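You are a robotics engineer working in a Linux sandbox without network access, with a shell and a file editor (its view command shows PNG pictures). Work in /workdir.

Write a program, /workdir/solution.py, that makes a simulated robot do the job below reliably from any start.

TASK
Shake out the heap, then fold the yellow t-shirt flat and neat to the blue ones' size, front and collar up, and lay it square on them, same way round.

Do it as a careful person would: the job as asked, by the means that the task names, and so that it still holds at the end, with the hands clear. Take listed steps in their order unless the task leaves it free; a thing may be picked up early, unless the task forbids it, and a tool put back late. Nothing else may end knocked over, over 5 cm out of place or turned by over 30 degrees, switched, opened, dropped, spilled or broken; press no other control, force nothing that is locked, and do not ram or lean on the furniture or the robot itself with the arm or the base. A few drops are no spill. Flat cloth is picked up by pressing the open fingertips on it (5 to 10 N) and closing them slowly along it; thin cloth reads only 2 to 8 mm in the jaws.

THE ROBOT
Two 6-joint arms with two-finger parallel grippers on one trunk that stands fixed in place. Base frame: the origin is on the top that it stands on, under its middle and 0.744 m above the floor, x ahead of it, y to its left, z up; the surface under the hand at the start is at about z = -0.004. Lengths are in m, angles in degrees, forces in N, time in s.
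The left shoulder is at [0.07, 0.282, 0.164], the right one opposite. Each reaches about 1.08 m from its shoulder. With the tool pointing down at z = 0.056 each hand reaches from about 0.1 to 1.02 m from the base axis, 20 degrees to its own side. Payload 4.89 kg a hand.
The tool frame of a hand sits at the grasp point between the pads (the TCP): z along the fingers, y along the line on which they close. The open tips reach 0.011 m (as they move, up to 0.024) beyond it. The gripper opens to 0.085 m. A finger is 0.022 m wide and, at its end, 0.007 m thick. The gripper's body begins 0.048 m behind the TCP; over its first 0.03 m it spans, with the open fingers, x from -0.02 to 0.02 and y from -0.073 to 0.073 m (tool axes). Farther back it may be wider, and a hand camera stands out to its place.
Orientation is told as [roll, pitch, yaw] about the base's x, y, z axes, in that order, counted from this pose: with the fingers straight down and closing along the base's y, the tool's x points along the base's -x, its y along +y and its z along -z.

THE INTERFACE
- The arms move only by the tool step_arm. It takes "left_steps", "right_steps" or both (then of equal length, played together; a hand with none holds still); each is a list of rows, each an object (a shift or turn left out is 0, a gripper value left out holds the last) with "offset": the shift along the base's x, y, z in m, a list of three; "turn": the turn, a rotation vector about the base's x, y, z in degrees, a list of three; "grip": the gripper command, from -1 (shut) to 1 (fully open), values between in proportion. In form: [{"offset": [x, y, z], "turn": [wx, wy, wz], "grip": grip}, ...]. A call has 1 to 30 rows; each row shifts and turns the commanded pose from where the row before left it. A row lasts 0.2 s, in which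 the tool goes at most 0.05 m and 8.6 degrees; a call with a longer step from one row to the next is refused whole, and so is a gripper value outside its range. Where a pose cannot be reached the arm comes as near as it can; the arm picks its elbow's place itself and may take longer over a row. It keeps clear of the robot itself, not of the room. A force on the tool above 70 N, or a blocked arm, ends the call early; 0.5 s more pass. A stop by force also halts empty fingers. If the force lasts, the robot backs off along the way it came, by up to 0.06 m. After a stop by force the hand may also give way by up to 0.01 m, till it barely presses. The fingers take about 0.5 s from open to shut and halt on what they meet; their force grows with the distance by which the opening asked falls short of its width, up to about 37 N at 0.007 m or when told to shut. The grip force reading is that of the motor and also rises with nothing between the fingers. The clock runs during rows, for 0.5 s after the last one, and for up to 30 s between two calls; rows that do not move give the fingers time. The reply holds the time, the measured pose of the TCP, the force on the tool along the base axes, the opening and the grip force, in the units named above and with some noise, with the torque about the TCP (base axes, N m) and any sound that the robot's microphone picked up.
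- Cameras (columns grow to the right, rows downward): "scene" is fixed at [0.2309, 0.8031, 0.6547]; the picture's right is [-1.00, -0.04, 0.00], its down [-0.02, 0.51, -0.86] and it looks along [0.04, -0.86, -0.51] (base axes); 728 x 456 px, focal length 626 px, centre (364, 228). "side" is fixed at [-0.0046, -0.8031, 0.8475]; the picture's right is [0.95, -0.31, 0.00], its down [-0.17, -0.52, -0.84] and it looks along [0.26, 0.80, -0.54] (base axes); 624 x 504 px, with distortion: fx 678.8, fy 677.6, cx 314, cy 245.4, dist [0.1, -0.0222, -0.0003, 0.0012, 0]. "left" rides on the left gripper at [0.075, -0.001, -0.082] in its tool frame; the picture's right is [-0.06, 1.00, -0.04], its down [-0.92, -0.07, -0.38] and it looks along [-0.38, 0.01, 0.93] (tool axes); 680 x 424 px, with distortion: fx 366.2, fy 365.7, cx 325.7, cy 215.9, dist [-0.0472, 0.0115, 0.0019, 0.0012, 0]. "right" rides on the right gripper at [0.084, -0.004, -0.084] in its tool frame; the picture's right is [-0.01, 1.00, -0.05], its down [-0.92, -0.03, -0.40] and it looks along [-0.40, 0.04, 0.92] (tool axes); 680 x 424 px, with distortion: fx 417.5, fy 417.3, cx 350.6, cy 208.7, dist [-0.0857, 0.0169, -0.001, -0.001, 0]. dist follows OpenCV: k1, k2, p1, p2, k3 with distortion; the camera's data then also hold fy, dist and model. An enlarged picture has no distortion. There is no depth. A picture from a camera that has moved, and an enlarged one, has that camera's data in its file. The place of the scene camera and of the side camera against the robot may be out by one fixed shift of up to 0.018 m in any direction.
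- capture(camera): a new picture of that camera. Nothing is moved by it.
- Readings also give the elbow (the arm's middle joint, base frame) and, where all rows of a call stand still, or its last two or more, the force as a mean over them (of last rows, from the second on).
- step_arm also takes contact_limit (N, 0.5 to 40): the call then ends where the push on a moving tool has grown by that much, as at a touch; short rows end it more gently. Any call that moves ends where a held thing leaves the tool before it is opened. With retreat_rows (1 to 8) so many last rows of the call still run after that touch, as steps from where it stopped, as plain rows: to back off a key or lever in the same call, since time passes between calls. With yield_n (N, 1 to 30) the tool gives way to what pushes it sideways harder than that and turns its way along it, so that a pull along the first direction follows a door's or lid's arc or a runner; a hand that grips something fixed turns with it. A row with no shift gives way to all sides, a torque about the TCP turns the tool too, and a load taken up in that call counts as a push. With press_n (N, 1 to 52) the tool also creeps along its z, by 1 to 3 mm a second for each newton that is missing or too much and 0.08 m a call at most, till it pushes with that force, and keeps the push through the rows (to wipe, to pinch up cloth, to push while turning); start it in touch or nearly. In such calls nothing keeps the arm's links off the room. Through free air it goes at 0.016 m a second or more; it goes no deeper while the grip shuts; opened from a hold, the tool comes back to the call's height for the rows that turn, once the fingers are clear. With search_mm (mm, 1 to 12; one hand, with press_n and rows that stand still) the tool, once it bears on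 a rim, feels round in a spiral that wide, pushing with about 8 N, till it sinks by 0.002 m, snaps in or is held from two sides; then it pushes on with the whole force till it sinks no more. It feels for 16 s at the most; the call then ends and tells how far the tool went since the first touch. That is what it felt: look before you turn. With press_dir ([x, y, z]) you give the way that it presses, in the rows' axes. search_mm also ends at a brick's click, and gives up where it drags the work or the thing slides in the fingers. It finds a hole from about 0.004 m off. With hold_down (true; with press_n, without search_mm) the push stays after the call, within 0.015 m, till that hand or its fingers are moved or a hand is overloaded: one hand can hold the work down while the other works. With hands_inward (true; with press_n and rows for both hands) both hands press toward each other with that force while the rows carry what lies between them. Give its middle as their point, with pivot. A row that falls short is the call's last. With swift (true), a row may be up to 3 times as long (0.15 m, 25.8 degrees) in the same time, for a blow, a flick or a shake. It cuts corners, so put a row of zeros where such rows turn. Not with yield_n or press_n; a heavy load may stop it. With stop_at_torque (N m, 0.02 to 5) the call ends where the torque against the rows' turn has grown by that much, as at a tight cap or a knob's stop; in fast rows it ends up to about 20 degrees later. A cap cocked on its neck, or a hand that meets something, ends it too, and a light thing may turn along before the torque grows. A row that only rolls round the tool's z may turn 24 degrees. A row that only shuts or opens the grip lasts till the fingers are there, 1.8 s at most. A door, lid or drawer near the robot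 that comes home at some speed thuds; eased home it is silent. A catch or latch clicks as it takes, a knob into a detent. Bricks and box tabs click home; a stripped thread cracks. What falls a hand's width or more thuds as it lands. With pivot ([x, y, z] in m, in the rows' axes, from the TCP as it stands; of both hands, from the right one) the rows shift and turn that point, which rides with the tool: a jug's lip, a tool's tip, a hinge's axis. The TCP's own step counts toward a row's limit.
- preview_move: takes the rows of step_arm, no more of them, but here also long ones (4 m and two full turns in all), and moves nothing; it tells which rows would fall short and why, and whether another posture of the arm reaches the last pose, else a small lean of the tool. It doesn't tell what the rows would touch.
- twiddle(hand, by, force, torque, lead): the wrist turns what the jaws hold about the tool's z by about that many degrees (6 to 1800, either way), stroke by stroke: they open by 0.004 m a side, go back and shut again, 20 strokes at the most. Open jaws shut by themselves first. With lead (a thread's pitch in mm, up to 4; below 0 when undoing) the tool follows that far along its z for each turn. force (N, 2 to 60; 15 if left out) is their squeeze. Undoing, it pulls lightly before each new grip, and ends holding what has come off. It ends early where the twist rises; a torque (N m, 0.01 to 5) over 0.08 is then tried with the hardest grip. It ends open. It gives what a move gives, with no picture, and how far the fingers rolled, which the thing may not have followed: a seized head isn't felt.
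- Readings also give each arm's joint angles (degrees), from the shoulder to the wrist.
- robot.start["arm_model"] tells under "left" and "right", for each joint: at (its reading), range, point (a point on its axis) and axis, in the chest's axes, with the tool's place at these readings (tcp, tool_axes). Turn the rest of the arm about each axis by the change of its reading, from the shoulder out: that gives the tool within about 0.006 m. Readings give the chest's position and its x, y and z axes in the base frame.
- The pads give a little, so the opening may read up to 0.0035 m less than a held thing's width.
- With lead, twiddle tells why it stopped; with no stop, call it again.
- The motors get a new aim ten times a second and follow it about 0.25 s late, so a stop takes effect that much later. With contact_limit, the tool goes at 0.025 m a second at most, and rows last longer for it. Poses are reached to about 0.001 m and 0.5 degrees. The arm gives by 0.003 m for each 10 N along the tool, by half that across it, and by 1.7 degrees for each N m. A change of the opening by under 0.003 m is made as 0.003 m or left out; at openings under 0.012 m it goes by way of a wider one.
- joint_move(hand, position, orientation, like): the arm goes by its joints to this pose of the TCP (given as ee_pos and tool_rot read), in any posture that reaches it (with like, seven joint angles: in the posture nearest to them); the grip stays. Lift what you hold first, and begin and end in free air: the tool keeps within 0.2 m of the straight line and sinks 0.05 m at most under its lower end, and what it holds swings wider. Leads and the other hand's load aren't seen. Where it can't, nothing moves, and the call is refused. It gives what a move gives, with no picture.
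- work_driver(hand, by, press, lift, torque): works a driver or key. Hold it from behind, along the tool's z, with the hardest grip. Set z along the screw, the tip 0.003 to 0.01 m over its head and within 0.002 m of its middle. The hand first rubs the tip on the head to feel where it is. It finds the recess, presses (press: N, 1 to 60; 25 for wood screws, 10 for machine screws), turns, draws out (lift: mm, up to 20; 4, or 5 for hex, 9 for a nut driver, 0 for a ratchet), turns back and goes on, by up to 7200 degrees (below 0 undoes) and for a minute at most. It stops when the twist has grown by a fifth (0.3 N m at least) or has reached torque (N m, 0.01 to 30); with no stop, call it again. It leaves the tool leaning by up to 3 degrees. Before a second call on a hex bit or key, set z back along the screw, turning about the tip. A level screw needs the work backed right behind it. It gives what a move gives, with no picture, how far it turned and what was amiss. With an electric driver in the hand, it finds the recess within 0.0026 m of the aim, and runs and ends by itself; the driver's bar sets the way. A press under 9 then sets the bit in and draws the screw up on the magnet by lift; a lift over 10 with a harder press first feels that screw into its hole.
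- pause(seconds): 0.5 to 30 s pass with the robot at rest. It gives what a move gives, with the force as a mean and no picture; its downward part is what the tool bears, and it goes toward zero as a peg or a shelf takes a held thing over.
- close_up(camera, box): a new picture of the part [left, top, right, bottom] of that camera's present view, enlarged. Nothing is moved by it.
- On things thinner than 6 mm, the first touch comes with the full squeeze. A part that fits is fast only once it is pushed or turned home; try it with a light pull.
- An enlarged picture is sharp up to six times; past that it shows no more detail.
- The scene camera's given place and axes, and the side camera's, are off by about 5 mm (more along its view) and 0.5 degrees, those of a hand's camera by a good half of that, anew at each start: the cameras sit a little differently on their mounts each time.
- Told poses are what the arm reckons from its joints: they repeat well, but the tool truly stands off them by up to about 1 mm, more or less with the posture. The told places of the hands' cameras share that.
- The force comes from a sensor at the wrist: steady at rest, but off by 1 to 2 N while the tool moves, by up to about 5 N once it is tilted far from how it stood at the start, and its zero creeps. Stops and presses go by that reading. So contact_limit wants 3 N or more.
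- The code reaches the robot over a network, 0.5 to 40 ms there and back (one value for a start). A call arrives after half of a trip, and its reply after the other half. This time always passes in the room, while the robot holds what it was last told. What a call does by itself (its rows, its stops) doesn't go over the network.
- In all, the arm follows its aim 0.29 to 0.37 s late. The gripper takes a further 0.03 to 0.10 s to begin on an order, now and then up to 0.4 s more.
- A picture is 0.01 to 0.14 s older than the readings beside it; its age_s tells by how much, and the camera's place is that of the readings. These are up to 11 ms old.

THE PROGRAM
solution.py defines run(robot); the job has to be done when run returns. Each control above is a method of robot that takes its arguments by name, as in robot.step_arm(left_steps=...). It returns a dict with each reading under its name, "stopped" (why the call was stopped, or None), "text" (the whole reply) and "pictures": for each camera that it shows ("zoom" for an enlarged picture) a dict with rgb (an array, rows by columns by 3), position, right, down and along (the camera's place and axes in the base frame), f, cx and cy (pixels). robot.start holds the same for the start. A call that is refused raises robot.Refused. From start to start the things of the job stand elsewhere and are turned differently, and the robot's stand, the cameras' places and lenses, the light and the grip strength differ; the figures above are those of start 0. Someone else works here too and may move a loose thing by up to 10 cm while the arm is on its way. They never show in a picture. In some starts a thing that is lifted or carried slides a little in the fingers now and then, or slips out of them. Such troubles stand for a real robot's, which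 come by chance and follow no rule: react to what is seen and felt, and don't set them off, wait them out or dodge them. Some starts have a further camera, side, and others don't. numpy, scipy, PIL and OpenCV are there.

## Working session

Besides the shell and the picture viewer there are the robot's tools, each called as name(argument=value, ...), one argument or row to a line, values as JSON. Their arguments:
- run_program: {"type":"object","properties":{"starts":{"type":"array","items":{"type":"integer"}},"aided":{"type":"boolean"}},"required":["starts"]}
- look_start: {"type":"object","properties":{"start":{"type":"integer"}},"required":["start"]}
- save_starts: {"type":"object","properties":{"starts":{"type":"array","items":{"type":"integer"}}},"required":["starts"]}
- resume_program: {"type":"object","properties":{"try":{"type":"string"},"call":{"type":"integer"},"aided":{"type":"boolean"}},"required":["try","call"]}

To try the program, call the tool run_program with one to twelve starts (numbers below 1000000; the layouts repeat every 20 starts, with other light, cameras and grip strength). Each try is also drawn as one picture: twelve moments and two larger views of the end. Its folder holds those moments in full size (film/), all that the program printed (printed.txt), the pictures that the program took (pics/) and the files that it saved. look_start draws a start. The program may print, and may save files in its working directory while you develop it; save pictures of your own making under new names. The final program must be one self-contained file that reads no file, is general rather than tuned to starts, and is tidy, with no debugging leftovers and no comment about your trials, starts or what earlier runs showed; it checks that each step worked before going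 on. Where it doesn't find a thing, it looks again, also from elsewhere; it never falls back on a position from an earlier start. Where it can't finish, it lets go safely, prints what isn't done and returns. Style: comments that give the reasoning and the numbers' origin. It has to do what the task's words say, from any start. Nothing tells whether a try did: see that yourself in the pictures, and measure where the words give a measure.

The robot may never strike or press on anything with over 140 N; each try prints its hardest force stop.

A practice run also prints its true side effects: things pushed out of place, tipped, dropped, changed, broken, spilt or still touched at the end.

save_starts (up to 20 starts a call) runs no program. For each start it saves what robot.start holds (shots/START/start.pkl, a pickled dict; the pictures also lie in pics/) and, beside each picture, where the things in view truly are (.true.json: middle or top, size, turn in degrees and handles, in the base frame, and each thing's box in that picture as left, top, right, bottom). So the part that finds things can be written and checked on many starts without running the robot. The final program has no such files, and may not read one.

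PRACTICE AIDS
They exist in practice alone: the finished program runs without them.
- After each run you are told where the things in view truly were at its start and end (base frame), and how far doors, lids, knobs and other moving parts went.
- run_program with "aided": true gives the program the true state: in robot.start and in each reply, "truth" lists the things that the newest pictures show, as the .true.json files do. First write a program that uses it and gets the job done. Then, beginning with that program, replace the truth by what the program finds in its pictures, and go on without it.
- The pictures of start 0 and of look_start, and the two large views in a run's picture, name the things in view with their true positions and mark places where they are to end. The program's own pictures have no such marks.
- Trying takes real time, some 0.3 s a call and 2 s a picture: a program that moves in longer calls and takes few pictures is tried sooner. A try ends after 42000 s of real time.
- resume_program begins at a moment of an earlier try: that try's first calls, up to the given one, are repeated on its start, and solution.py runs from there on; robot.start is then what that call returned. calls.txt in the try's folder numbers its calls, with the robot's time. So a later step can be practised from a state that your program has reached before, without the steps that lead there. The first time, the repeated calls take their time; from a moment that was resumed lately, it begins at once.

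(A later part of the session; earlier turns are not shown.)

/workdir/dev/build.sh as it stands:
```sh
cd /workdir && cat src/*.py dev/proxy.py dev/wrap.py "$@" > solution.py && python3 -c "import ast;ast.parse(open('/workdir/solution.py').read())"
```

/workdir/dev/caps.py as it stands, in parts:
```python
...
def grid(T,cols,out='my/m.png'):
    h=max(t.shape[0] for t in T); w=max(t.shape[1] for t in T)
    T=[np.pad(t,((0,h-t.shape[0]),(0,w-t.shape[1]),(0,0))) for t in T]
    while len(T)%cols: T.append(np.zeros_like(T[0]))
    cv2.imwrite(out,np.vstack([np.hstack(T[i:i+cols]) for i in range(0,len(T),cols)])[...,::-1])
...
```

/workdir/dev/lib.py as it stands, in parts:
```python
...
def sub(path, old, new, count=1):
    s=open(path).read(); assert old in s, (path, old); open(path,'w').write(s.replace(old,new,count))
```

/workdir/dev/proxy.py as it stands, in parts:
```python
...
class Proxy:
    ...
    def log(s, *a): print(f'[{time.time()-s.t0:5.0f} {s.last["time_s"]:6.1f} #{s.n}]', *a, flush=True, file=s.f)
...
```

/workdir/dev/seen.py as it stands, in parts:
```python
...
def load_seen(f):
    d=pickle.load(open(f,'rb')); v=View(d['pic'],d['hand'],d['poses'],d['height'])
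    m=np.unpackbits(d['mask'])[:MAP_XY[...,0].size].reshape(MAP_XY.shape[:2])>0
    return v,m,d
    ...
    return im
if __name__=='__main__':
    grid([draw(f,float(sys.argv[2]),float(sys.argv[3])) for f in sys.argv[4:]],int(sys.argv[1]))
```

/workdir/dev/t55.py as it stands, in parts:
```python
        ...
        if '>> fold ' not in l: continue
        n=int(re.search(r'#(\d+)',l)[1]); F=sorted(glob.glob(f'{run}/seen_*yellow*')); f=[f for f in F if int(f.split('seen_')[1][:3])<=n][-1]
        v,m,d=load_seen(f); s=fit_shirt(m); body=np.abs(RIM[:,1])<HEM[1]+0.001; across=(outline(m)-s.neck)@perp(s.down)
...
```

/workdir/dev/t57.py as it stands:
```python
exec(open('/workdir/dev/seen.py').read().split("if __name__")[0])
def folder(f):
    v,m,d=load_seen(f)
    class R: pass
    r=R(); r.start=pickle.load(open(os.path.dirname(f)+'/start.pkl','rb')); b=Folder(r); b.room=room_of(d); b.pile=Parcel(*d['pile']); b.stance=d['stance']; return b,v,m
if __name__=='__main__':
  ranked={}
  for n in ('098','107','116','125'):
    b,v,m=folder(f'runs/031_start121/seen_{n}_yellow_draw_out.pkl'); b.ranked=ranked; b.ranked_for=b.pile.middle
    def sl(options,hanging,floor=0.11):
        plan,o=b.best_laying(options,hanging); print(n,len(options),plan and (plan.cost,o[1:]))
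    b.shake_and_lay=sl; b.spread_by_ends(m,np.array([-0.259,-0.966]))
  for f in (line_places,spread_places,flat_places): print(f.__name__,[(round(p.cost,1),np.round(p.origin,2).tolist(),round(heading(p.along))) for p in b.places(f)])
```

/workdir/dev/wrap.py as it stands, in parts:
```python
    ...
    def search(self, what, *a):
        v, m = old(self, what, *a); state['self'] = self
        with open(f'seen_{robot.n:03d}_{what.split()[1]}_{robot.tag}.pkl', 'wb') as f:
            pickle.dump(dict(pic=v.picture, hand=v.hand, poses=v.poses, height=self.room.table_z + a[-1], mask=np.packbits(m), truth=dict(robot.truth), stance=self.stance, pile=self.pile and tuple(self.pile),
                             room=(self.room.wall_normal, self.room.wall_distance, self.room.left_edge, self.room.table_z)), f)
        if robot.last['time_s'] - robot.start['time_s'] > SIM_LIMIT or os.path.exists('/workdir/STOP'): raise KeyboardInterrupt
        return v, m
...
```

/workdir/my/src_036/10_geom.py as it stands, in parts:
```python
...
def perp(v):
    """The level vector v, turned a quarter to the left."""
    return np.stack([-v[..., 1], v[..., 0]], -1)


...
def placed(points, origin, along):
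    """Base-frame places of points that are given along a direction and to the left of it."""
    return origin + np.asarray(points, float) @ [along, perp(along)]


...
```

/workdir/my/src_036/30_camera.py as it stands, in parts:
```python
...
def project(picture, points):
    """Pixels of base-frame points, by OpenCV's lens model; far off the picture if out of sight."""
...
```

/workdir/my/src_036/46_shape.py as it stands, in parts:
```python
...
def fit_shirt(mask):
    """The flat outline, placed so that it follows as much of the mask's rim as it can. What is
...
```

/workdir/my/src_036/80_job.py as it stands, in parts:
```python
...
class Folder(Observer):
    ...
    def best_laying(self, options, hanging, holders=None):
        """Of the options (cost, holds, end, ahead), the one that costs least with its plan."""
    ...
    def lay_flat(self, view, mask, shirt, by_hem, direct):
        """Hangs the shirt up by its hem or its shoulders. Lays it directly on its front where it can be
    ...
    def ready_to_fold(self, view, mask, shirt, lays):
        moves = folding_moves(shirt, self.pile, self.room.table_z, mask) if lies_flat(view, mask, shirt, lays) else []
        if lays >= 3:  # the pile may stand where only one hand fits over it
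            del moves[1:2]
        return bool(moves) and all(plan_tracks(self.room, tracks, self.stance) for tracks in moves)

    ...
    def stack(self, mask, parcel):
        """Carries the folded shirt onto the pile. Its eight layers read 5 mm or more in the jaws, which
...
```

View /workdir/my/m.png

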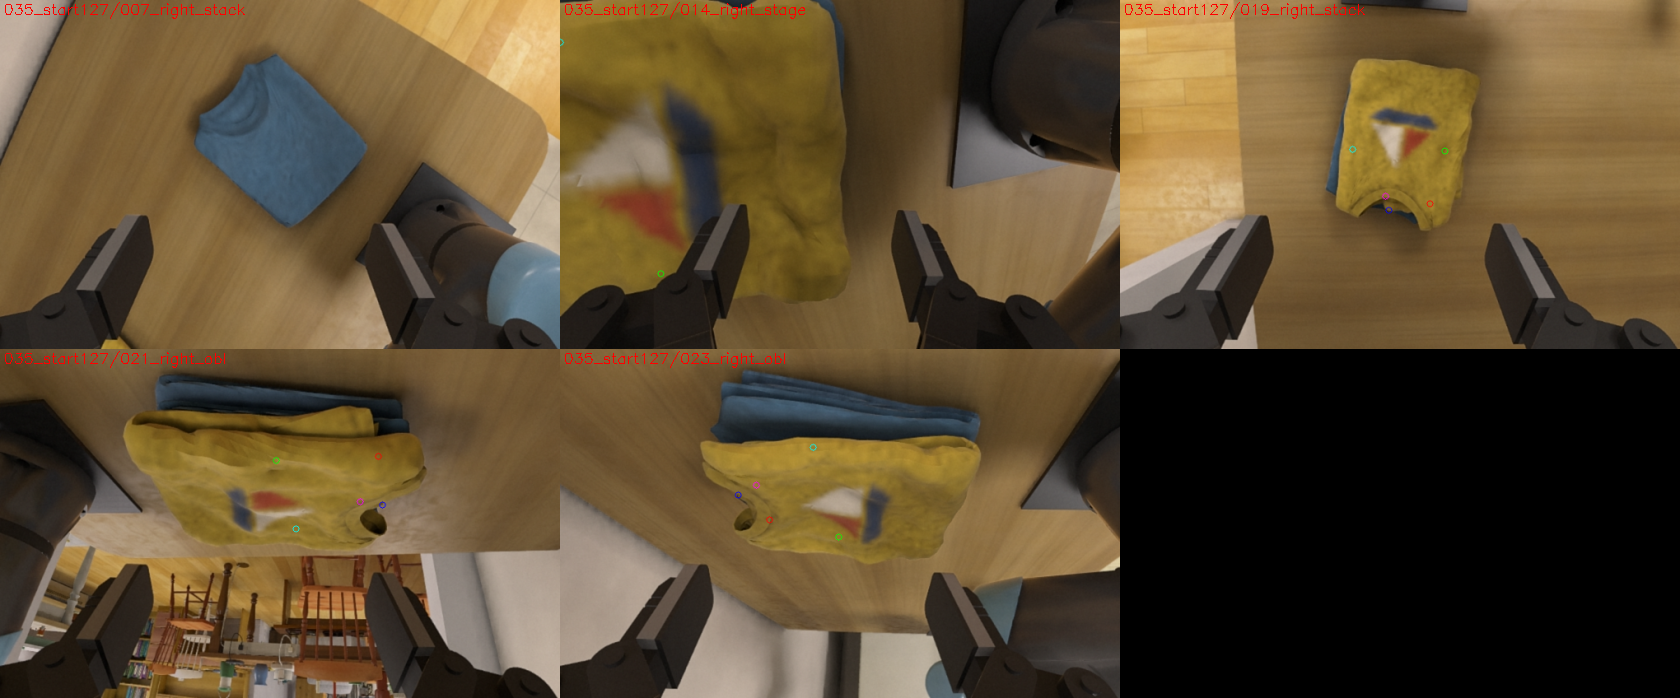

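```bash
cd /workdir && sed -i 's/^SIM_LIMIT = .*/SIM_LIMIT = 480/' dev/wrap.py && sh dev/build.sh dev/res.py && rm -rf my/src_036 && cp -r src my/src_036 && timeout 550 python3 dev/fake.py 2 70 2>&1 | tail -5
```

```text
(no output)
```

```bash
cd /workdir && cat dev/fake.py | head -60; grep -n "SIM_LIMIT =" solution.py; ls -la /tmp/fake* 2>/dev/null | head
```

```text
# kinematic stand-in for the robot, to catch programming errors: shows a fixed table picture
exec(open('/workdir/dev/lib.py').read())
class Fake:
    Refused=RuntimeError
    def __init__(s,k):
        s.start=pickle.load(open(f'/workdir/shots/{k}/start.pkl','rb')); s.r={a:b for a,b in s.start.items() if a!='pictures'}; s.r['text']=''
        s.cams={h:HandCamera(s.start['pictures'][h],poses_of(s.r)[h]) for h in HANDS}
        vs=[load_view(f)[0] for p in ('005_left','008_left','003_right','009_right') for f in glob.glob(f'/workdir/runs/006_start{k}/cap_{p}*.pkl')]
        num=sum(v.rgb*(blur(grow(v.seen,-12),6)[...,None]*v.seen[...,None]*3**i+1e-6) for i,v in enumerate(vs)); den=sum(blur(grow(v.seen,-12),6)[...,None]*v.seen[...,None]*3**i+1e-6 for i,v in enumerate(vs)); s.map=(num/den).astype(np.uint8)
    def step_arm(s,left_steps=None,right_steps=None,swift=False,contact_limit=None):
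        s.r['stopped']=None
        for h,rows in (('left',left_steps),('right',right_steps)):
            for row in rows or []:
                assert np.linalg.norm(row['offset'])<=0.05*(3 if swift else 1) and np.linalg.norm(row['turn'])<=8.6*(3 if swift else 1),row
                s.r[h+'_ee_pos']=(np.array(s.r[h+'_ee_pos'])+row['offset']).round(4).tolist()
                s.r[h+'_tool_rot']=(Rotation.from_rotvec(row['turn'],degrees=True)*Rotation.from_euler('xyz',s.r[h+'_tool_rot'],degrees=True)).as_euler('xyz',degrees=True).tolist()
                if 'grip' in row: s.r[h+'_opening']=max(0.002,(row['grip']+1)/2*0.085)
                if contact_limit and s.r[h+'_ee_pos'][2]<0.02: s.r['stopped']='touch'; break
        s.r['time_s']+=0.2*len(left_steps or right_steps)+0.5; return dict(s.r)
    def capture(s,camera):
        if camera not in HANDS: return dict(pictures={camera:s.start['pictures'][camera]})
        p=s.cams[camera].at(poses_of(s.r)[camera]); p['dist']=[0]*5; H,W=p['rgb'].shape[:2]; u,v=np.meshgrid(np.arange(W),np.arange(H))
        d=((u-p['cx'])/p['f'])[...,None]*p['right']+((v-p['cy'])/p.get('fy',p['f']))[...,None]*p['down']+p['along']
        xy=p['position'][:2]-d[...,:2]/d[...,2:]*p['position'][2]; p['rgb']=np.clip(cv2.remap(s.map,to_cells(xy).astype(np.float32),None,cv2.INTER_LINEAR)+np.random.normal(size=(H,W,3))*1.5,0,255).astype(np.uint8)
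        p['position']=p['position']-tool_axes(poses_of(s.r)[camera])@[0.004,-0.006,0]
        return dict(pictures={camera:p})
os.makedirs('/tmp/fake_start1',exist_ok=True); os.chdir('/tmp/fake_start1'); os.system('rm -f *')
G={}; exec(open('/workdir/solution.py').read(),G); G['SIM_LIMIT']=float(sys.argv[2]); G['run'](Fake(int(sys.argv[1])))
1830:SIM_LIMIT = 480
total 21872
drwxr-xr-x 2 agent agent    4096 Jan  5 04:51 .
drwxrwxrwt 7 root  root     4096 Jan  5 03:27 ..
-rw-r--r-- 1 agent agent  868221 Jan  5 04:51 cap_002_left_.pkl
-rw-r--r-- 1 agent agent  868221 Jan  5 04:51 cap_004_right_.pkl
-rw-r--r-- 1 agent agent  868221 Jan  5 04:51 cap_006_right_.pkl
-rw-r--r-- 1 agent agent  868221 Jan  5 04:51 cap_008_right_.pkl
-rw-r--r-- 1 agent agent  868221 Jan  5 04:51 cap_010_right_.pkl
-rw-r--r-- 1 agent agent  868221 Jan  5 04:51 cap_012_right_.pkl
-rw-r--r-- 1 agent agent  868221 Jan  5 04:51 cap_014_right_.pkl
```

```bash
cd /workdir && grep -c EXC /tmp/fake_start1/log.txt; tail -3 /tmp/fake_start1/log.txt | cut -c1-160; cat > dev/t58.py <<'E'
# dry run of lay_flat and ready_to_fold on saved views
exec(open('/workdir/dev/t57.py').read().split("if __name__")[0].replace('.split("','.split("',1) if False else open('/workdir/dev/t57.py').read().rsplit("if __name__",1)[0])
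b,v,m=folder('runs/031_start127/seen_062_yellow_lay_flat.pkl'); s=fit_shirt(m)
print([b.ready_to_fold(v,m,s,k) for k in (0,1,3)])
def sl(options,hanging,floor=0.11):
    t=time.process_time(); plan,o=b.best_laying(options,hanging); print(len(options),plan and (plan.cost,o[1:]),time.process_time()-t)
b.shake_and_lay=sl
for d in (True,False):
    for h in (True,False): b.lay_flat(v,m,s,h,d)
E
python3 dev/t58.py
```

```text
0
[    8   74.6 #61]   cap right draw_out
[    8   74.6 #61] TIME LIMIT
[    8   74.6 #61] END
[False, True, True]
138 (np.float64(4.576407509470245), (array([ 0.584, -0.016]), array([ 0.998, -0.068]))) 0.4742273399999988
138 (np.float64(1.7788837026132387), (array([0.253, 0.006]), array([-0.998,  0.068]))) 0.1496051699999974
92 (np.float64(1.759022341581745), (array([0.517, 0.003]), array([ 0.966, -0.259]))) 0.12279915999999957
92 (np.float64(2.065035862189503), (array([0.231, 0.05 ]), array([-1., -0.]))) 0.12320371000000563
```

run_program(
  starts=[140,141,142,143,144,145,146,148,152,154,157,159],
  aided=true,
)

```text
start 140: the program ran to its end; ended at 292 s after 129 calls; force stops 0; side effects: none; picture: runs/036_start140/film.png
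truly, at the start (base frame, m): yellow t-shirt middle [0.184, 0.101, 0.026], its own corners (two of the hem, then the upper outer ends) [[0.154, 0.086, 0.004], [0.18, 0.083, -0.003], [0.253, 0.024, -0.003], [0.144, 0.197, -0.003]], the middle of its top edge [0.225, 0.124, -0.002], 22% lying open
truly, at the end (base frame, m): yellow t-shirt middle [0.299, -0.333, 0.046], its own corners (two of the hem, then the upper outer ends) [[0.431, -0.308, 0.038], [0.383, -0.41, 0.041], [0.329, -0.296, 0.045], [0.299, -0.396, 0.049]], the middle of its top edge [0.4, -0.36, 0.041], 26% lying open; folded blue t-shirt middle [0.312, -0.338, 0.024]; folded blue t-shirt middle [0.308, -0.33, 0.005]

start 141: the program ran to its end; ended at 496 s after 227 calls; force stops 0; side effects: none; picture: runs/036_start141/film.png
truly, at the start (base frame, m): yellow t-shirt middle [0.038, 0.154, 0.025], its own corners (two of the hem, then the upper outer ends) [[0.013, 0.132, 0.003], [0.039, 0.135, -0.004], [0.125, 0.096, -0.005], [-0.024, 0.237, -0.004]], the middle of its top edge [0.073, 0.186, -0.004], 22% lying open; folded blue t-shirt middle [0.368, -0.078, 0.024]; folded blue t-shirt middle [0.366, -0.07, 0.004]
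truly, at the end (base frame, m): yellow t-shirt middle [0.242, 0.234, 0.004], its own corners (two of the hem, then the upper outer ends) [[0.193, 0.237, -0.004], [-0.019, 0.233, 0.008], [0.231, 0.004, 0.004], [0.396, 0.438, 0.015]], the middle of its top edge [0.41, 0.187, -0.002], 70% lying open; folded blue t-shirt middle [0.368, -0.078, 0.024]; folded blue t-shirt middle [0.366, -0.07, 0.004]
Trying again: no tip of the shirt can be caught
Trying again: no tip of the shirt can be caught
Trying again: no tip of the shirt can be caught
Trying again: the arms have no free way to their next place
Trying again: no tip of the shirt can be caught

start 142: the program ran to its end; ended at 268 s after 137 calls; force stops 0; side effects: none; picture: runs/036_start142/film.png
truly, at the start (base frame, m): yellow t-shirt middle [0.254, -0.08, 0.028], its own corners (two of the hem, then the upper outer ends) [[0.224, -0.097, 0.006], [0.251, -0.099, -0.001], [0.326, -0.156, -0.001], [0.21, 0.014, -0.001]], the middle of its top edge [0.294, -0.056, 0.0], 21% lying open; folded blue t-shirt middle [0.467, -0.372, 0.028]; folded blue t-shirt middle [0.465, -0.364, 0.008]
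truly, at the end (base frame, m): yellow t-shirt middle [0.462, -0.367, 0.049], its own corners (two of the hem, then the upper outer ends) [[0.547, -0.39, 0.045], [0.534, -0.433, 0.046], [0.505, -0.333, 0.045], [0.446, -0.446, 0.053]], the middle of its top edge [0.563, -0.424, 0.04], 26% lying open; folded blue t-shirt middle [0.467, -0.372, 0.027]; folded blue t-shirt middle [0.465, -0.364, 0.007]

start 143: the program ran to its end; ended at 427 s after 210 calls; force stops 0; side effects: none; picture: runs/036_start143/film.png
truly, at the start (base frame, m): yellow t-shirt middle [0.151, -0.04, 0.024], its own corners (two of the hem, then the upper outer ends) [[0.118, -0.049, 0.002], [0.143, -0.058, -0.005], [0.201, -0.131, -0.005], [0.133, 0.062, -0.004]], the middle of its top edge [0.196, -0.027, -0.004], 21% lying open; folded blue t-shirt middle [0.411, -0.348, 0.024]; folded blue t-shirt middle [0.404, -0.343, 0.004]
truly, at the end (base frame, m): yellow t-shirt middle [0.405, -0.346, 0.047], its own corners (two of the hem, then the upper outer ends) [[0.49, -0.297, 0.042], [0.512, -0.385, 0.04], [0.419, -0.345, 0.036], [0.417, -0.367, 0.046]], the middle of its top edge [0.517, -0.358, 0.036], 26% lying open; folded blue t-shirt middle [0.411, -0.348, 0.023]; folded blue t-shirt middle [0.404, -0.343, 0.004]
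Trying again: the collar isn't in the middle

start 144: the program ran to its end; ended at 477 s after 222 calls; force stops 1, the hardest at 76 N; side effects: none; picture: runs/036_start144/film.png
truly, at the start (base frame, m): yellow t-shirt middle [0.178, -0.03, 0.023], its own corners (two of the hem, then the upper outer ends) [[0.146, -0.041, 0.001], [0.172, -0.048, -0.006], [0.236, -0.117, -0.007], [0.152, 0.07, -0.006]], the middle of its top edge [0.222, -0.013, -0.006], 21% lying open; folded blue t-shirt middle [0.289, -0.276, 0.022]; folded blue t-shirt middle [0.282, -0.272, 0.002]
truly, at the end (base frame, m): yellow t-shirt middle [0.286, -0.284, 0.044], its own corners (two of the hem, then the upper outer ends) [[0.367, -0.203, 0.041], [0.396, -0.298, 0.033], [0.365, -0.293, 0.055], [0.308, -0.31, 0.039]], the middle of its top edge [0.392, -0.294, 0.046], 25% lying open; folded blue t-shirt middle [0.29, -0.276, 0.021]; folded blue t-shirt middle [0.282, -0.272, 0.002]
Trying again: the folded shirt measures 0.429 by 0.141 m, not 0.427 by 0.171 m
Trying again: the folded shirt measures 0.426 by 0.141 m, not 0.427 by 0.171 m
Trying again: stopped in row 4 (left hand): the force on the tool passed its limit at 76 N (the readings are from after the stop); the commanded pose is now the measured one
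Trying again: the collar isn't in the middle
Not done: the shirt doesn't lie neatly folded on the pile: the folded shirt isn't square

start 145: the program ran to its end; ended at 236 s after 115 calls; force stops 0; side effects: none; picture: runs/036_start145/film.png
truly, at the start (base frame, m): yellow t-shirt middle [0.276, 0.15, 0.027], its own corners (two of the hem, then the upper outer ends) [[0.243, 0.142, 0.005], [0.267, 0.132, -0.002], [0.322, 0.056, -0.002], [0.262, 0.252, -0.002]], the middle of its top edge [0.321, 0.161, -0.002], 22% lying open; folded blue t-shirt middle [0.476, -0.171, 0.027]; folded blue t-shirt middle [0.469, -0.166, 0.007]
truly, at the end (base frame, m): yellow t-shirt middle [0.48, -0.169, 0.047], its own corners (two of the hem, then the upper outer ends) [[0.564, -0.12, 0.044], [0.583, -0.204, 0.041], [0.517, -0.133, 0.05], [0.516, -0.184, 0.041]], the middle of its top edge [0.597, -0.164, 0.036], 29% lying open; folded blue t-shirt middle [0.476, -0.171, 0.026]; folded blue t-shirt middle [0.469, -0.167, 0.006]
Trying again: the folded shirt measures 0.219 by 0.201 m, not 0.206 by 0.172 m
Not done: the shirt doesn't lie neatly folded on the pile: the folded shirt measures 0.220 by 0.203 m, not 0.206 by 0.172 m

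start 146: the program ran to its end; ended at 267 s after 120 calls; force stops 0; side effects: none; picture: runs/036_start146/film.png
truly, at the start (base frame, m): yellow t-shirt middle [0.162, 0.035, 0.03], its own corners (two of the hem, then the upper outer ends) [[0.128, 0.031, 0.008], [0.152, 0.018, 0.001], [0.198, -0.063, 0.001], [0.16, 0.138, 0.001]], the middle of its top edge [0.209, 0.041, 0.001], 21% lying open; folded blue t-shirt middle [0.392, -0.256, 0.03]; folded blue t-shirt middle [0.384, -0.255, 0.009]
truly, at the end (base frame, m): yellow t-shirt middle [0.382, -0.261, 0.051], its own corners (two of the hem, then the upper outer ends) [[0.442, -0.155, 0.044], [0.487, -0.226, 0.044], [0.408, -0.207, 0.058], [0.42, -0.289, 0.053]], the middle of its top edge [0.47, -0.198, 0.044], 25% lying open; folded blue t-shirt middle [0.392, -0.256, 0.029]; folded blue t-shirt middle [0.384, -0.255, 0.009]

start 148: the program ran to its end; ended at 319 s after 149 calls; force stops 0; side effects: none; picture: runs/036_start148/film.png
truly, at the start (base frame, m): yellow t-shirt middle [0.153, -0.19, 0.023], its own corners (two of the hem, then the upper outer ends) [[0.136, -0.219, 0.0], [0.16, -0.208, -0.007], [0.254, -0.219, -0.007], [0.069, -0.131, -0.006]], the middle of its top edge [0.176, -0.149, -0.006], 22% lying open; folded blue t-shirt middle [0.439, -0.317, 0.022]; folded blue t-shirt middle [0.431, -0.319, 0.002]
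truly, at the end (base frame, m): yellow t-shirt middle [0.436, -0.324, 0.043], its own corners (two of the hem, then the upper outer ends) [[0.456, -0.217, 0.041], [0.532, -0.287, 0.045], [0.403, -0.28, 0.043], [0.498, -0.339, 0.042]], the middle of its top edge [0.504, -0.225, 0.034], 27% lying open; folded blue t-shirt middle [0.44, -0.317, 0.021]; folded blue t-shirt middle [0.431, -0.319, 0.002]

start 152: the program ran to its end; ended at 294 s after 137 calls; force stops 0; side effects: none; picture: runs/036_start152/film.png
truly, at the start (base frame, m): yellow t-shirt middle [0.223, -0.007, 0.026], its own corners (two of the hem, then the upper outer ends) [[0.191, -0.019, 0.004], [0.217, -0.026, -0.003], [0.283, -0.092, -0.003], [0.194, 0.092, -0.002]], the middle of its top edge [0.266, 0.011, -0.002], 21% lying open; folded blue t-shirt middle [0.441, -0.254, 0.026]; folded blue t-shirt middle [0.437, -0.246, 0.006]
truly, at the end (base frame, m): yellow t-shirt middle [0.448, -0.249, 0.046], its own corners (two of the hem, then the upper outer ends) [[0.567, -0.188, -0.002], [0.532, -0.32, 0.038], [0.499, -0.23, 0.046], [0.484, -0.288, 0.043]], the middle of its top edge [0.538, -0.304, 0.038], 29% lying open; folded blue t-shirt middle [0.441, -0.254, 0.025]; folded blue t-shirt middle [0.437, -0.246, 0.006]
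Trying again: the folded shirt measures 0.209 by 0.199 m, not 0.208 by 0.174 m
Not done: the shirt doesn't lie neatly folded on the pile: the folded shirt measures 0.204 by 0.203 m, not 0.208 by 0.174 m

start 154: the program ran to its end; ended at 324 s after 161 calls; force stops 0; side effects: none; picture: runs/036_start154/film.png
truly, at the start (base frame, m): yellow t-shirt middle [0.197, 0.119, 0.024], its own corners (two of the hem, then the upper outer ends) [[0.165, 0.107, 0.002], [0.191, 0.101, -0.005], [0.256, 0.034, -0.006], [0.168, 0.219, -0.005]], the middle of its top edge [0.24, 0.137, -0.005], 22% lying open; folded blue t-shirt middle [0.326, -0.214, 0.023]; folded blue t-shirt middle [0.332, -0.207, 0.003]
truly, at the end (base frame, m): yellow t-shirt middle [0.326, -0.212, 0.046], its own corners (two of the hem, then the upper outer ends) [[0.38, -0.306, 0.04], [0.297, -0.309, 0.043], [0.363, -0.269, 0.048], [0.259, -0.234, 0.047]], the middle of its top edge [0.314, -0.317, 0.039], 24% lying open; folded blue t-shirt middle [0.326, -0.212, 0.022]; folded blue t-shirt middle [0.331, -0.207, 0.003]
Trying again: the shirt's edges are off those of the pile
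Not done: the shirt doesn't lie neatly folded on the pile: the collar isn't in the middle

start 157: the program ran to its end; ended at 278 s after 135 calls; force stops 0; side effects: none; picture: runs/036_start157/film.png
truly, at the start (base frame, m): yellow t-shirt middle [0.258, -0.002, 0.028], its own corners (two of the hem, then the upper outer ends) [[0.225, -0.006, 0.006], [0.248, -0.018, -0.001], [0.296, -0.099, -0.001], [0.254, 0.102, -0.001]], the middle of its top edge [0.305, 0.005, -0.001], 21% lying open; folded blue t-shirt middle [0.322, -0.343, 0.027]; folded blue t-shirt middle [0.318, -0.335, 0.007]
truly, at the end (base frame, m): yellow t-shirt middle [0.318, -0.339, 0.047], its own corners (two of the hem, then the upper outer ends) [[0.428, -0.354, 0.047], [0.386, -0.413, 0.054], [0.364, -0.303, 0.046], [0.338, -0.369, 0.047]], the middle of its top edge [0.425, -0.374, 0.048], 26% lying open; folded blue t-shirt middle [0.331, -0.349, 0.026]; folded blue t-shirt middle [0.322, -0.342, 0.007]
Trying again: the collar isn't in the middle
Not done: the shirt doesn't lie neatly folded on the pile: the collar isn't in the middle

start 159: the program ran to its end; ended at 334 s after 168 calls; force stops 0; side effects: none; picture: runs/036_start159/film.png
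truly, at the start (base frame, m): yellow t-shirt middle [0.203, 0.072, 0.021], its own corners (two of the hem, then the upper outer ends) [[0.175, 0.054, -0.001], [0.201, 0.053, -0.008], [0.279, 0.0, -0.008], [0.156, 0.164, -0.008]], the middle of its top edge [0.243, 0.098, -0.008], 21% lying open; folded blue t-shirt middle [0.239, -0.193, 0.02]; folded blue t-shirt middle [0.234, -0.185, 0.0]
truly, at the end (base frame, m): yellow t-shirt middle [0.227, -0.192, 0.041], its own corners (two of the hem, then the upper outer ends) [[0.348, -0.172, 0.032], [0.314, -0.275, 0.039], [0.253, -0.176, 0.034], [0.203, -0.204, 0.055]], the middle of its top edge [0.337, -0.216, 0.032], 26% lying open; folded blue t-shirt middle [0.239, -0.193, 0.02]; folded blue t-shirt middle [0.234, -0.185, 0.0]
Trying again: the blue pile is nowhere to be seen
Not done: the shirt doesn't lie neatly folded on the pile: the blue pile is nowhere to be seen
```

```bash
cd /workdir && cat dev/ends.py; python3 dev/ends.py runs/036_start*
```

```text
# final views of a batch: top view with pile outline + oblique views
exec(open('/workdir/dev/seen.py').read().split("if __name__")[0])
T=[]
for run in sorted(sys.argv[1:]):
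    F=[f for f in sorted(glob.glob(f'{run}/seen_*yellow_stack*')) if pickle.load(open(f,'rb'))['height']>0.03]
    for f in F:
        v,m,d=load_seen(f); P=Parcel(*d['pile']); n=380; R=0.16; g=(np.arange(n)+0.5)/n*2*R-R
        xy=placed(np.stack(np.meshgrid(-g,-g,indexing='ij'),-1),P.middle,P.up)
        im=cv2.remap(v.picture['rgb'],project(v.picture,np.dstack([xy,np.full((n,n),d['height'])])).astype(np.float32),None,cv2.INTER_CUBIC)
        A=np.array([P.up,perp(P.up)]).T; rel=lambda x:(np.asarray(x)[...,:2]-P.middle)@A
        px=lambda p: np.round((R-rel(p))/(2*R)*n)[...,::-1].astype(np.int32)
        cv2.polylines(im,[px(corners_of(P))],True,(0,0,255))
        for p in px(outline(m))[::2]: cv2.circle(im,tuple(map(int,p)),0,(255,0,0),-1)
        p=fit_parcel(m,P.up); t=d['truth'].get('shirt'); b=d['truth'].get('pile')
        pr=np.median((print_of(v,m)-p.middle-p.length/2*p.up)@A,0)
        print(f[5:27],'mid',rel(p.middle),'turn',round(wrap(heading(p.up)-heading(P.up)),1),'dsize',np.array([p.length-P.length,p.width-P.width]),'corner',np.abs((corners_of(p)-corners_of(P))@A).max().round(3),'fill',round(area_of(m)/p.length/p.width,2),'print',pr,*(['thick',round(t['top_z']-b['top_z'],3),'neck',rel(t['neck']),'hem',rel(t['own_corners'][:2])[:,0],'cen',rel(t['centre'])-rel(b['centre'])] if t and b else []))
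        cv2.putText(im,f[9:27],(3,12),0,0.45,(255,255,255),1); T.append(im)
        O=sorted(glob.glob(f'{run}/cap_*obl.pkl')) if f==F[-1] else []
        if O: 
            o=[cv2.resize(pickle.load(open(x,'rb'))['pic']['rgb'][::-1,::-1][100:,20:-20],(380,190),interpolation=cv2.INTER_AREA) for x in O]; T.append(np.vstack(o))
grid(T,4)
036_start140/seen_125_ mid [-0.005  0.003] turn -1.5 dsize [-0.002  0.014] corner 0.013 fill 0.92 print [-0.139 -0.005] thick 0.032 neck [0.093 0.003] hem [0.106 0.093] cen [-0.014  0.001]
036_start142/seen_133_ mid [ 0.004 -0.001] turn -3.5 dsize [ 0.006 -0.002] corner 0.012 fill 0.92 print [-0.138  0.002] thick 0.032 neck [0.112 0.001] hem [0.081 0.092] cen [-0.007  0.002]
036_start143/seen_204_ mid [ 0.006 -0.001] turn 1.0 dsize [0.005 0.002] corner 0.01 fill 0.92 print [-0.146 -0.019] thick 0.035 neck [ 0.111 -0.023] hem [0.089 0.103] cen [-0.006  0.003]
036_start143/seen_206_ mid [0.005 0.001] turn -3.0 dsize [ 0.01  -0.002] corner 0.014 fill 0.92 print [-0.143 -0.012] thick 0.035 neck [ 0.111 -0.023] hem [0.089 0.103] cen [-0.006  0.003]
036_start144/seen_216_ mid [ 0.001 -0.012] turn 1.0 dsize [-0.005  0.011] corner 0.019 fill 0.9 print [-0.14  -0.032] thick 0.038 neck [ 0.099 -0.043] hem [0.094 0.102] cen [-0.006 -0.007]
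036_start144/seen_218_ mid [ 0.001 -0.009] turn 0.0 dsize [-0.005  0.014] corner 0.016 fill 0.9 print [-0.139 -0.036] thick 0.038 neck [ 0.099 -0.043] hem [0.094 0.102] cen [-0.006 -0.007]
036_start145/seen_109_ mid [ 0.015 -0.001] turn -0.5 dsize [0.013 0.029] corner 0.022 fill 0.94 print [-0.144 -0.022] thick 0.029 neck [ 0.124 -0.008] hem [0.097 0.106] cen [0.004 0.002]
036_start145/seen_111_ mid [ 0.013 -0.002] turn 0.0 dsize [0.014 0.03 ] corner 0.02 fill 0.93 print [-0.153 -0.022] thick 0.029 neck [ 0.124 -0.008] hem [0.097 0.106] cen [0.004 0.002]
036_start146/seen_116_ mid [0.    0.002] turn 2.0 dsize [ 0.002 -0.007] corner 0.009 fill 0.97 print [-0.15  -0.025] thick 0.035 neck [ 0.101 -0.006] hem [0.105 0.097] cen [-0.011  0.002]
036_start148/seen_145_ mid [ 0.004 -0.005] turn -2.5 dsize [0.014 0.009] corner 0.015 fill 0.93 print [-0.154 -0.009] thick 0.03 neck [ 0.116 -0.006] hem [0.097 0.079] cen [-0.008 -0.   ]
036_start152/seen_131_ mid [0.011 0.007] turn -4.5 dsize [0.001 0.025] corner 0.028 fill 0.93 print [-0.146 -0.02 ] thick 0.034 neck [ 0.114 -0.012] hem [0.096 0.114] cen [0.005 0.007]
036_start152/seen_133_ mid [0.01 0.01] turn -5.5 dsize [-0.004  0.028] corner 0.034 fill 0.92 print [-0.142 -0.021] thick 0.034 neck [ 0.114 -0.012] hem [0.096 0.114] cen [0.005 0.007]
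036_start154/seen_155_ mid [0.01  0.001] turn -3.5 dsize [ 0.011 -0.009] corner 0.02 fill 0.95 print [-0.149 -0.026] thick 0.037 neck [ 0.108 -0.018] hem [0.099 0.099] cen [0. 0.]
036_start154/seen_157_ mid [ 0.008 -0.002] turn -1.5 dsize [ 0.013 -0.01 ] corner 0.017 fill 0.95 print [-0.144 -0.026] thick 0.037 neck [ 0.108 -0.018] hem [0.099 0.099] cen [0. 0.]
036_start157/seen_129_ mid [-0.     0.004] turn 4.5 dsize [-0.001  0.007] corner 0.015 fill 0.95 print [-0.147 -0.017] thick 0.033 neck [0.104 0.021] hem [0.097 0.087] cen [-0.016  0.003]
036_start157/seen_131_ mid [-0.003  0.005] turn 4.5 dsize [-0.002  0.006] corner 0.015 fill 0.96 print [-0.141 -0.018] thick 0.033 neck [0.104 0.021] hem [0.097 0.087] cen [-0.016  0.003]
036_start159/seen_134_ mid [ 0.006 -0.002] turn 3.5 dsize [0.    0.005] corner 0.011 fill 0.94 print [-0.139 -0.009] thick 0.033 neck [0.107 0.003] hem [0.105 0.101] cen [-0.012 -0.002]
036_start159/seen_150_ mid [ 0.003 -0.001] turn 3.0 dsize [0.002 0.006] corner 0.009 fill 0.93 print [-0.139 -0.009] thick 0.033 neck [0.107 0.003] hem [0.105 0.101] cen [-0.012 -0.002]
```

View /workdir/my/m.png

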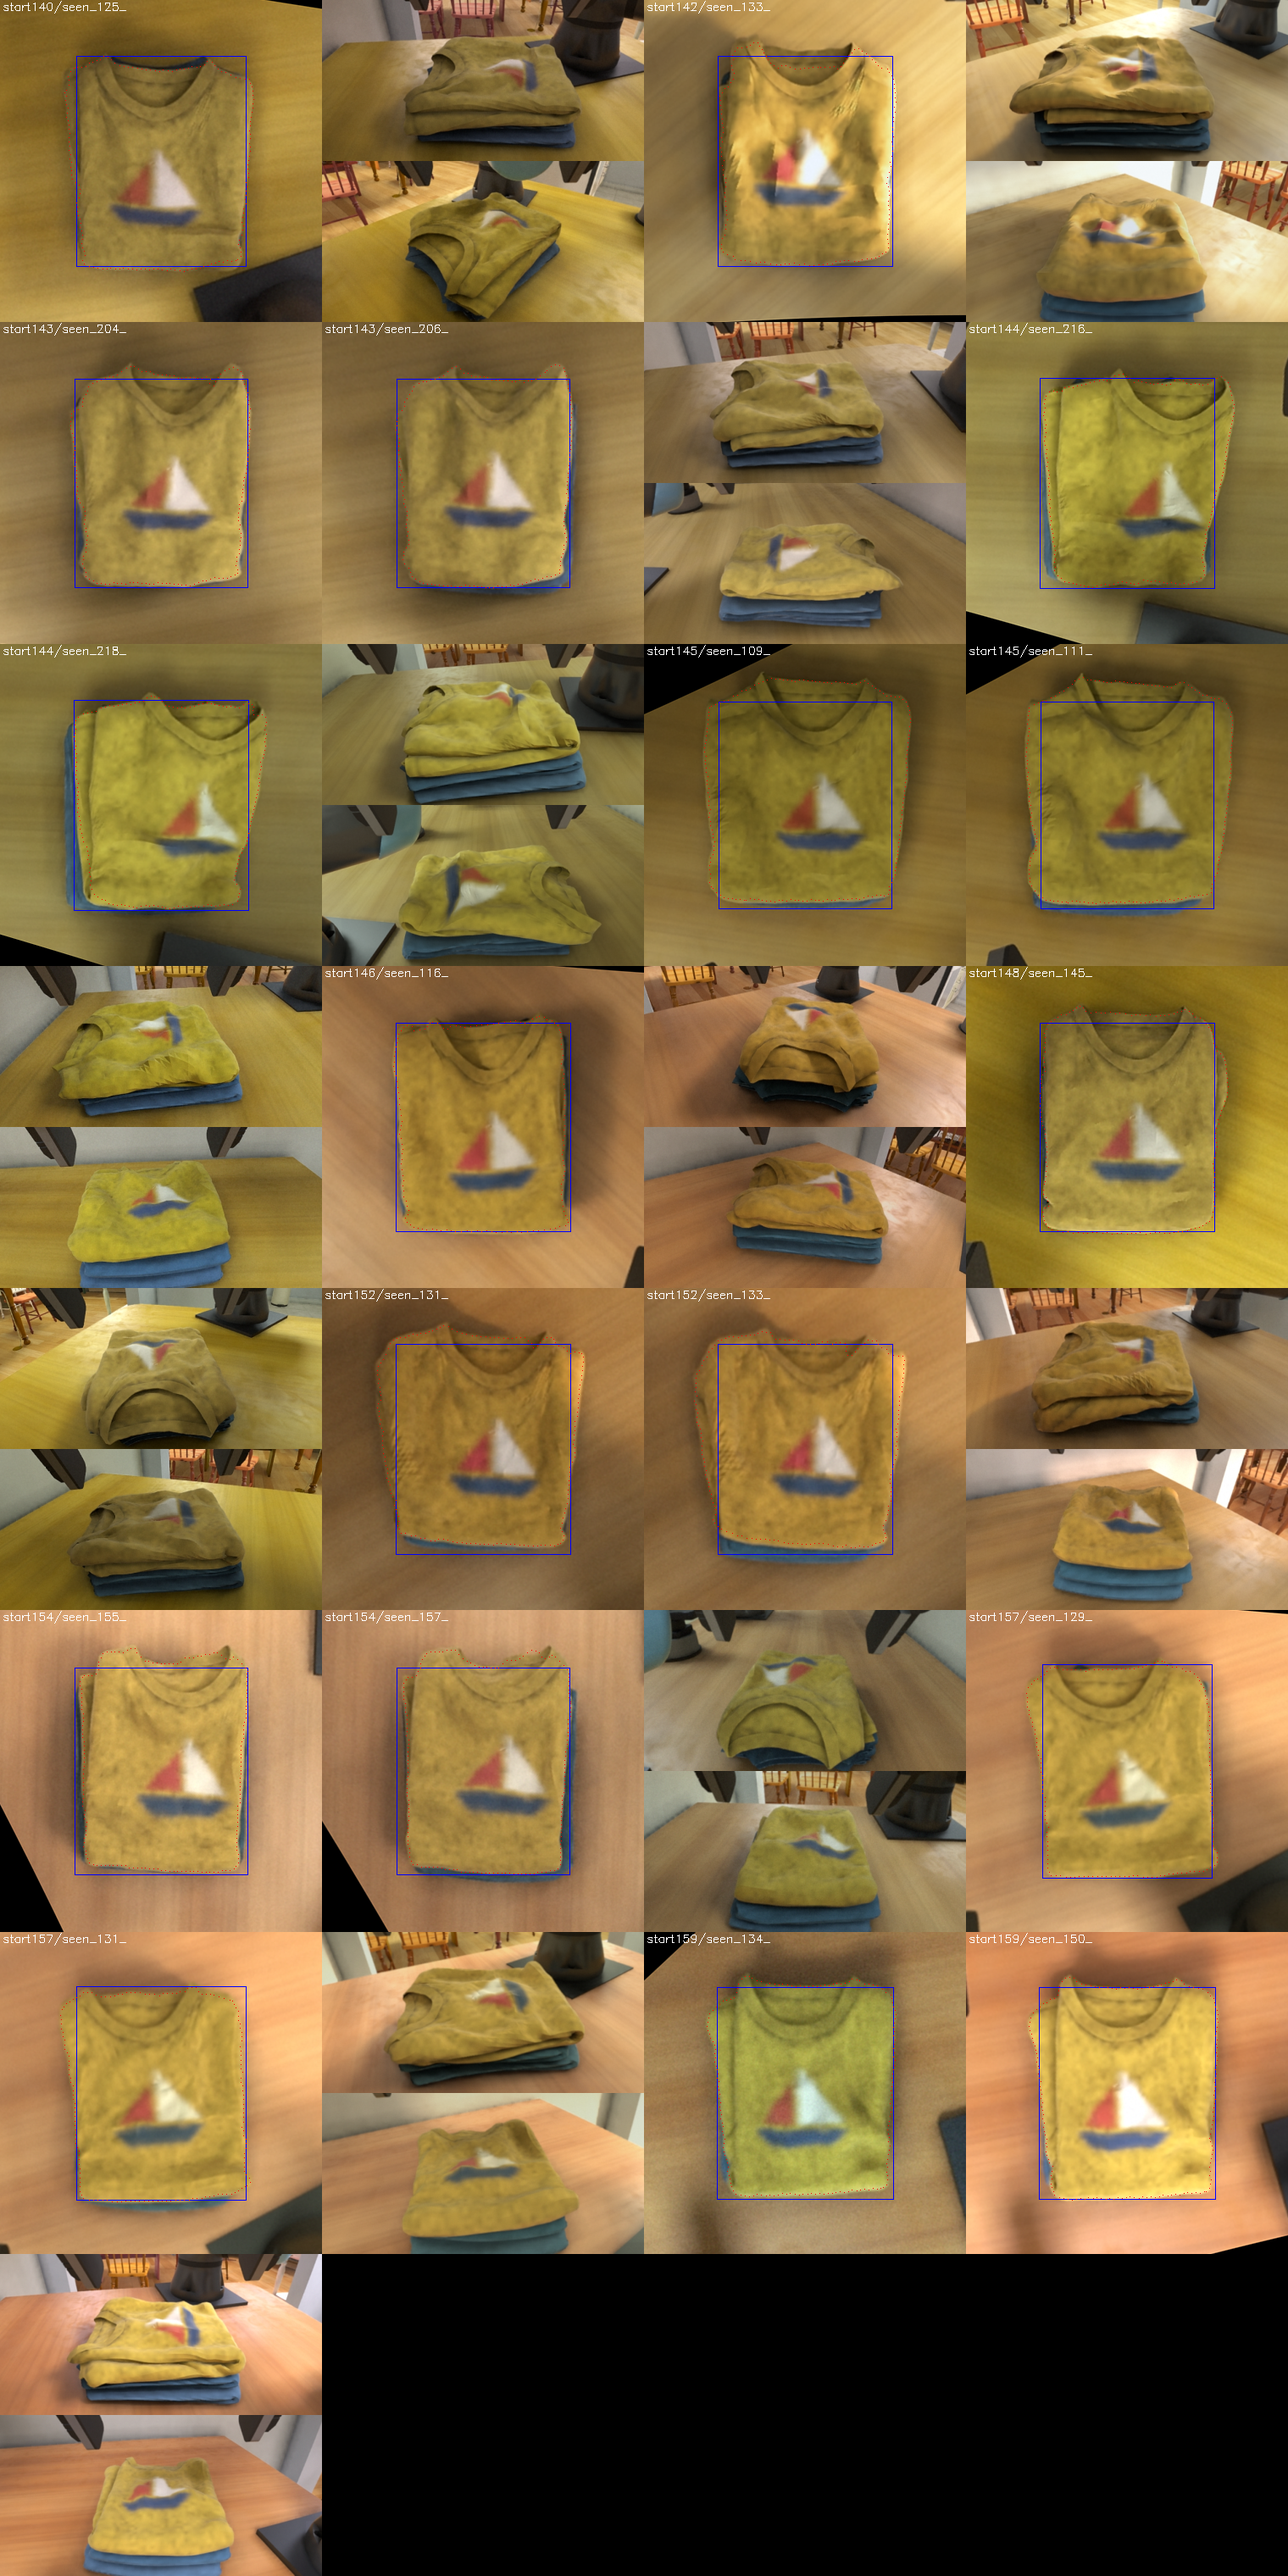

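```bash
cd /workdir && cat > dev/t59.py <<'E'
# the last fold sequence of each run, in the flat shirt's frame
exec(open('/workdir/dev/seen.py').read().split("if __name__")[0])
def frame_draw(v,m,d,o,al,W,txt,S=640):
    xs=np.arange(-0.05,0.47,1/S); ys=np.arange(-0.27,0.27,1/S)
    xy=placed(np.stack(np.meshgrid(xs,ys,indexing='ij'),-1),o,al)
    im=cv2.remap(v.picture['rgb'],project(v.picture,np.dstack([xy,np.full(xy.shape[:2],d['height'])])).astype(np.float32),None,cv2.INTER_CUBIC)
    im=np.clip(im*(150/np.median(im[...,1])),0,255).astype(np.uint8)
    A=np.array([al,perp(al)]).T; px=lambda p: np.round((((np.asarray(p)[...,:2]-o)@A-[xs[0],ys[0]])*S)[...,::-1]).astype(np.int32)
    cv2.polylines(im,[px(placed([[0,W/2],[0.43,W/2],[0.43,-W/2],[0,-W/2]],o,al))],True,(0,0,255))
    t=d['truth'].get('shirt')
    if t:
        for p,col in zip(t['own_corners']+[t['neck']],[(255,0,0),(255,0,255),(0,200,0),(0,255,255),(0,0,255)]): cv2.circle(im,tuple(map(int,px(p))),4,col,1)
    cv2.putText(im,txt,(3,12),0,0.45,(255,255,255),1); return im
def seqs(run):
    F=sorted(glob.glob(f'{run}/seen_*yellow*')); num=lambda f:int(f.split('seen_')[1][:3])
    for l in open(run+'/log.txt'):
        if '>> fold ' in l:
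            n=int(re.search(r'#(\d+)',l)[1]); i=max(k for k,f in enumerate(F) if num(f)<=n); yield [F[i]]+list(itertools.takewhile(lambda f:'_fold' in f,F[i+1:]))
if __name__=='__main__':
  T=[]
  for run in sys.argv[1:]:
    for S in seqs(run):
        if len(S)<3: continue
        v,m,d=load_seen(S[0]); s=fit_shirt(m)
        for k,f in enumerate(S[:3]+S[-1:]):
            im=frame_draw(*load_seen(f),s.neck,s.down,d['pile'][3],''); im=np.ascontiguousarray(im[:,80:-80] if k>1 else im); cv2.putText(im,re.sub(r'.*start|seen_|_yellow.*','',f),(3,12),0,0.45,(255,255,255),1); T.append(im)
  R=[np.hstack(T[i:i+4]) for i in range(0,len(T),4)]; grid(R,2)
E
python3 dev/t59.py runs/036_start*
```

```text
(no output)
```

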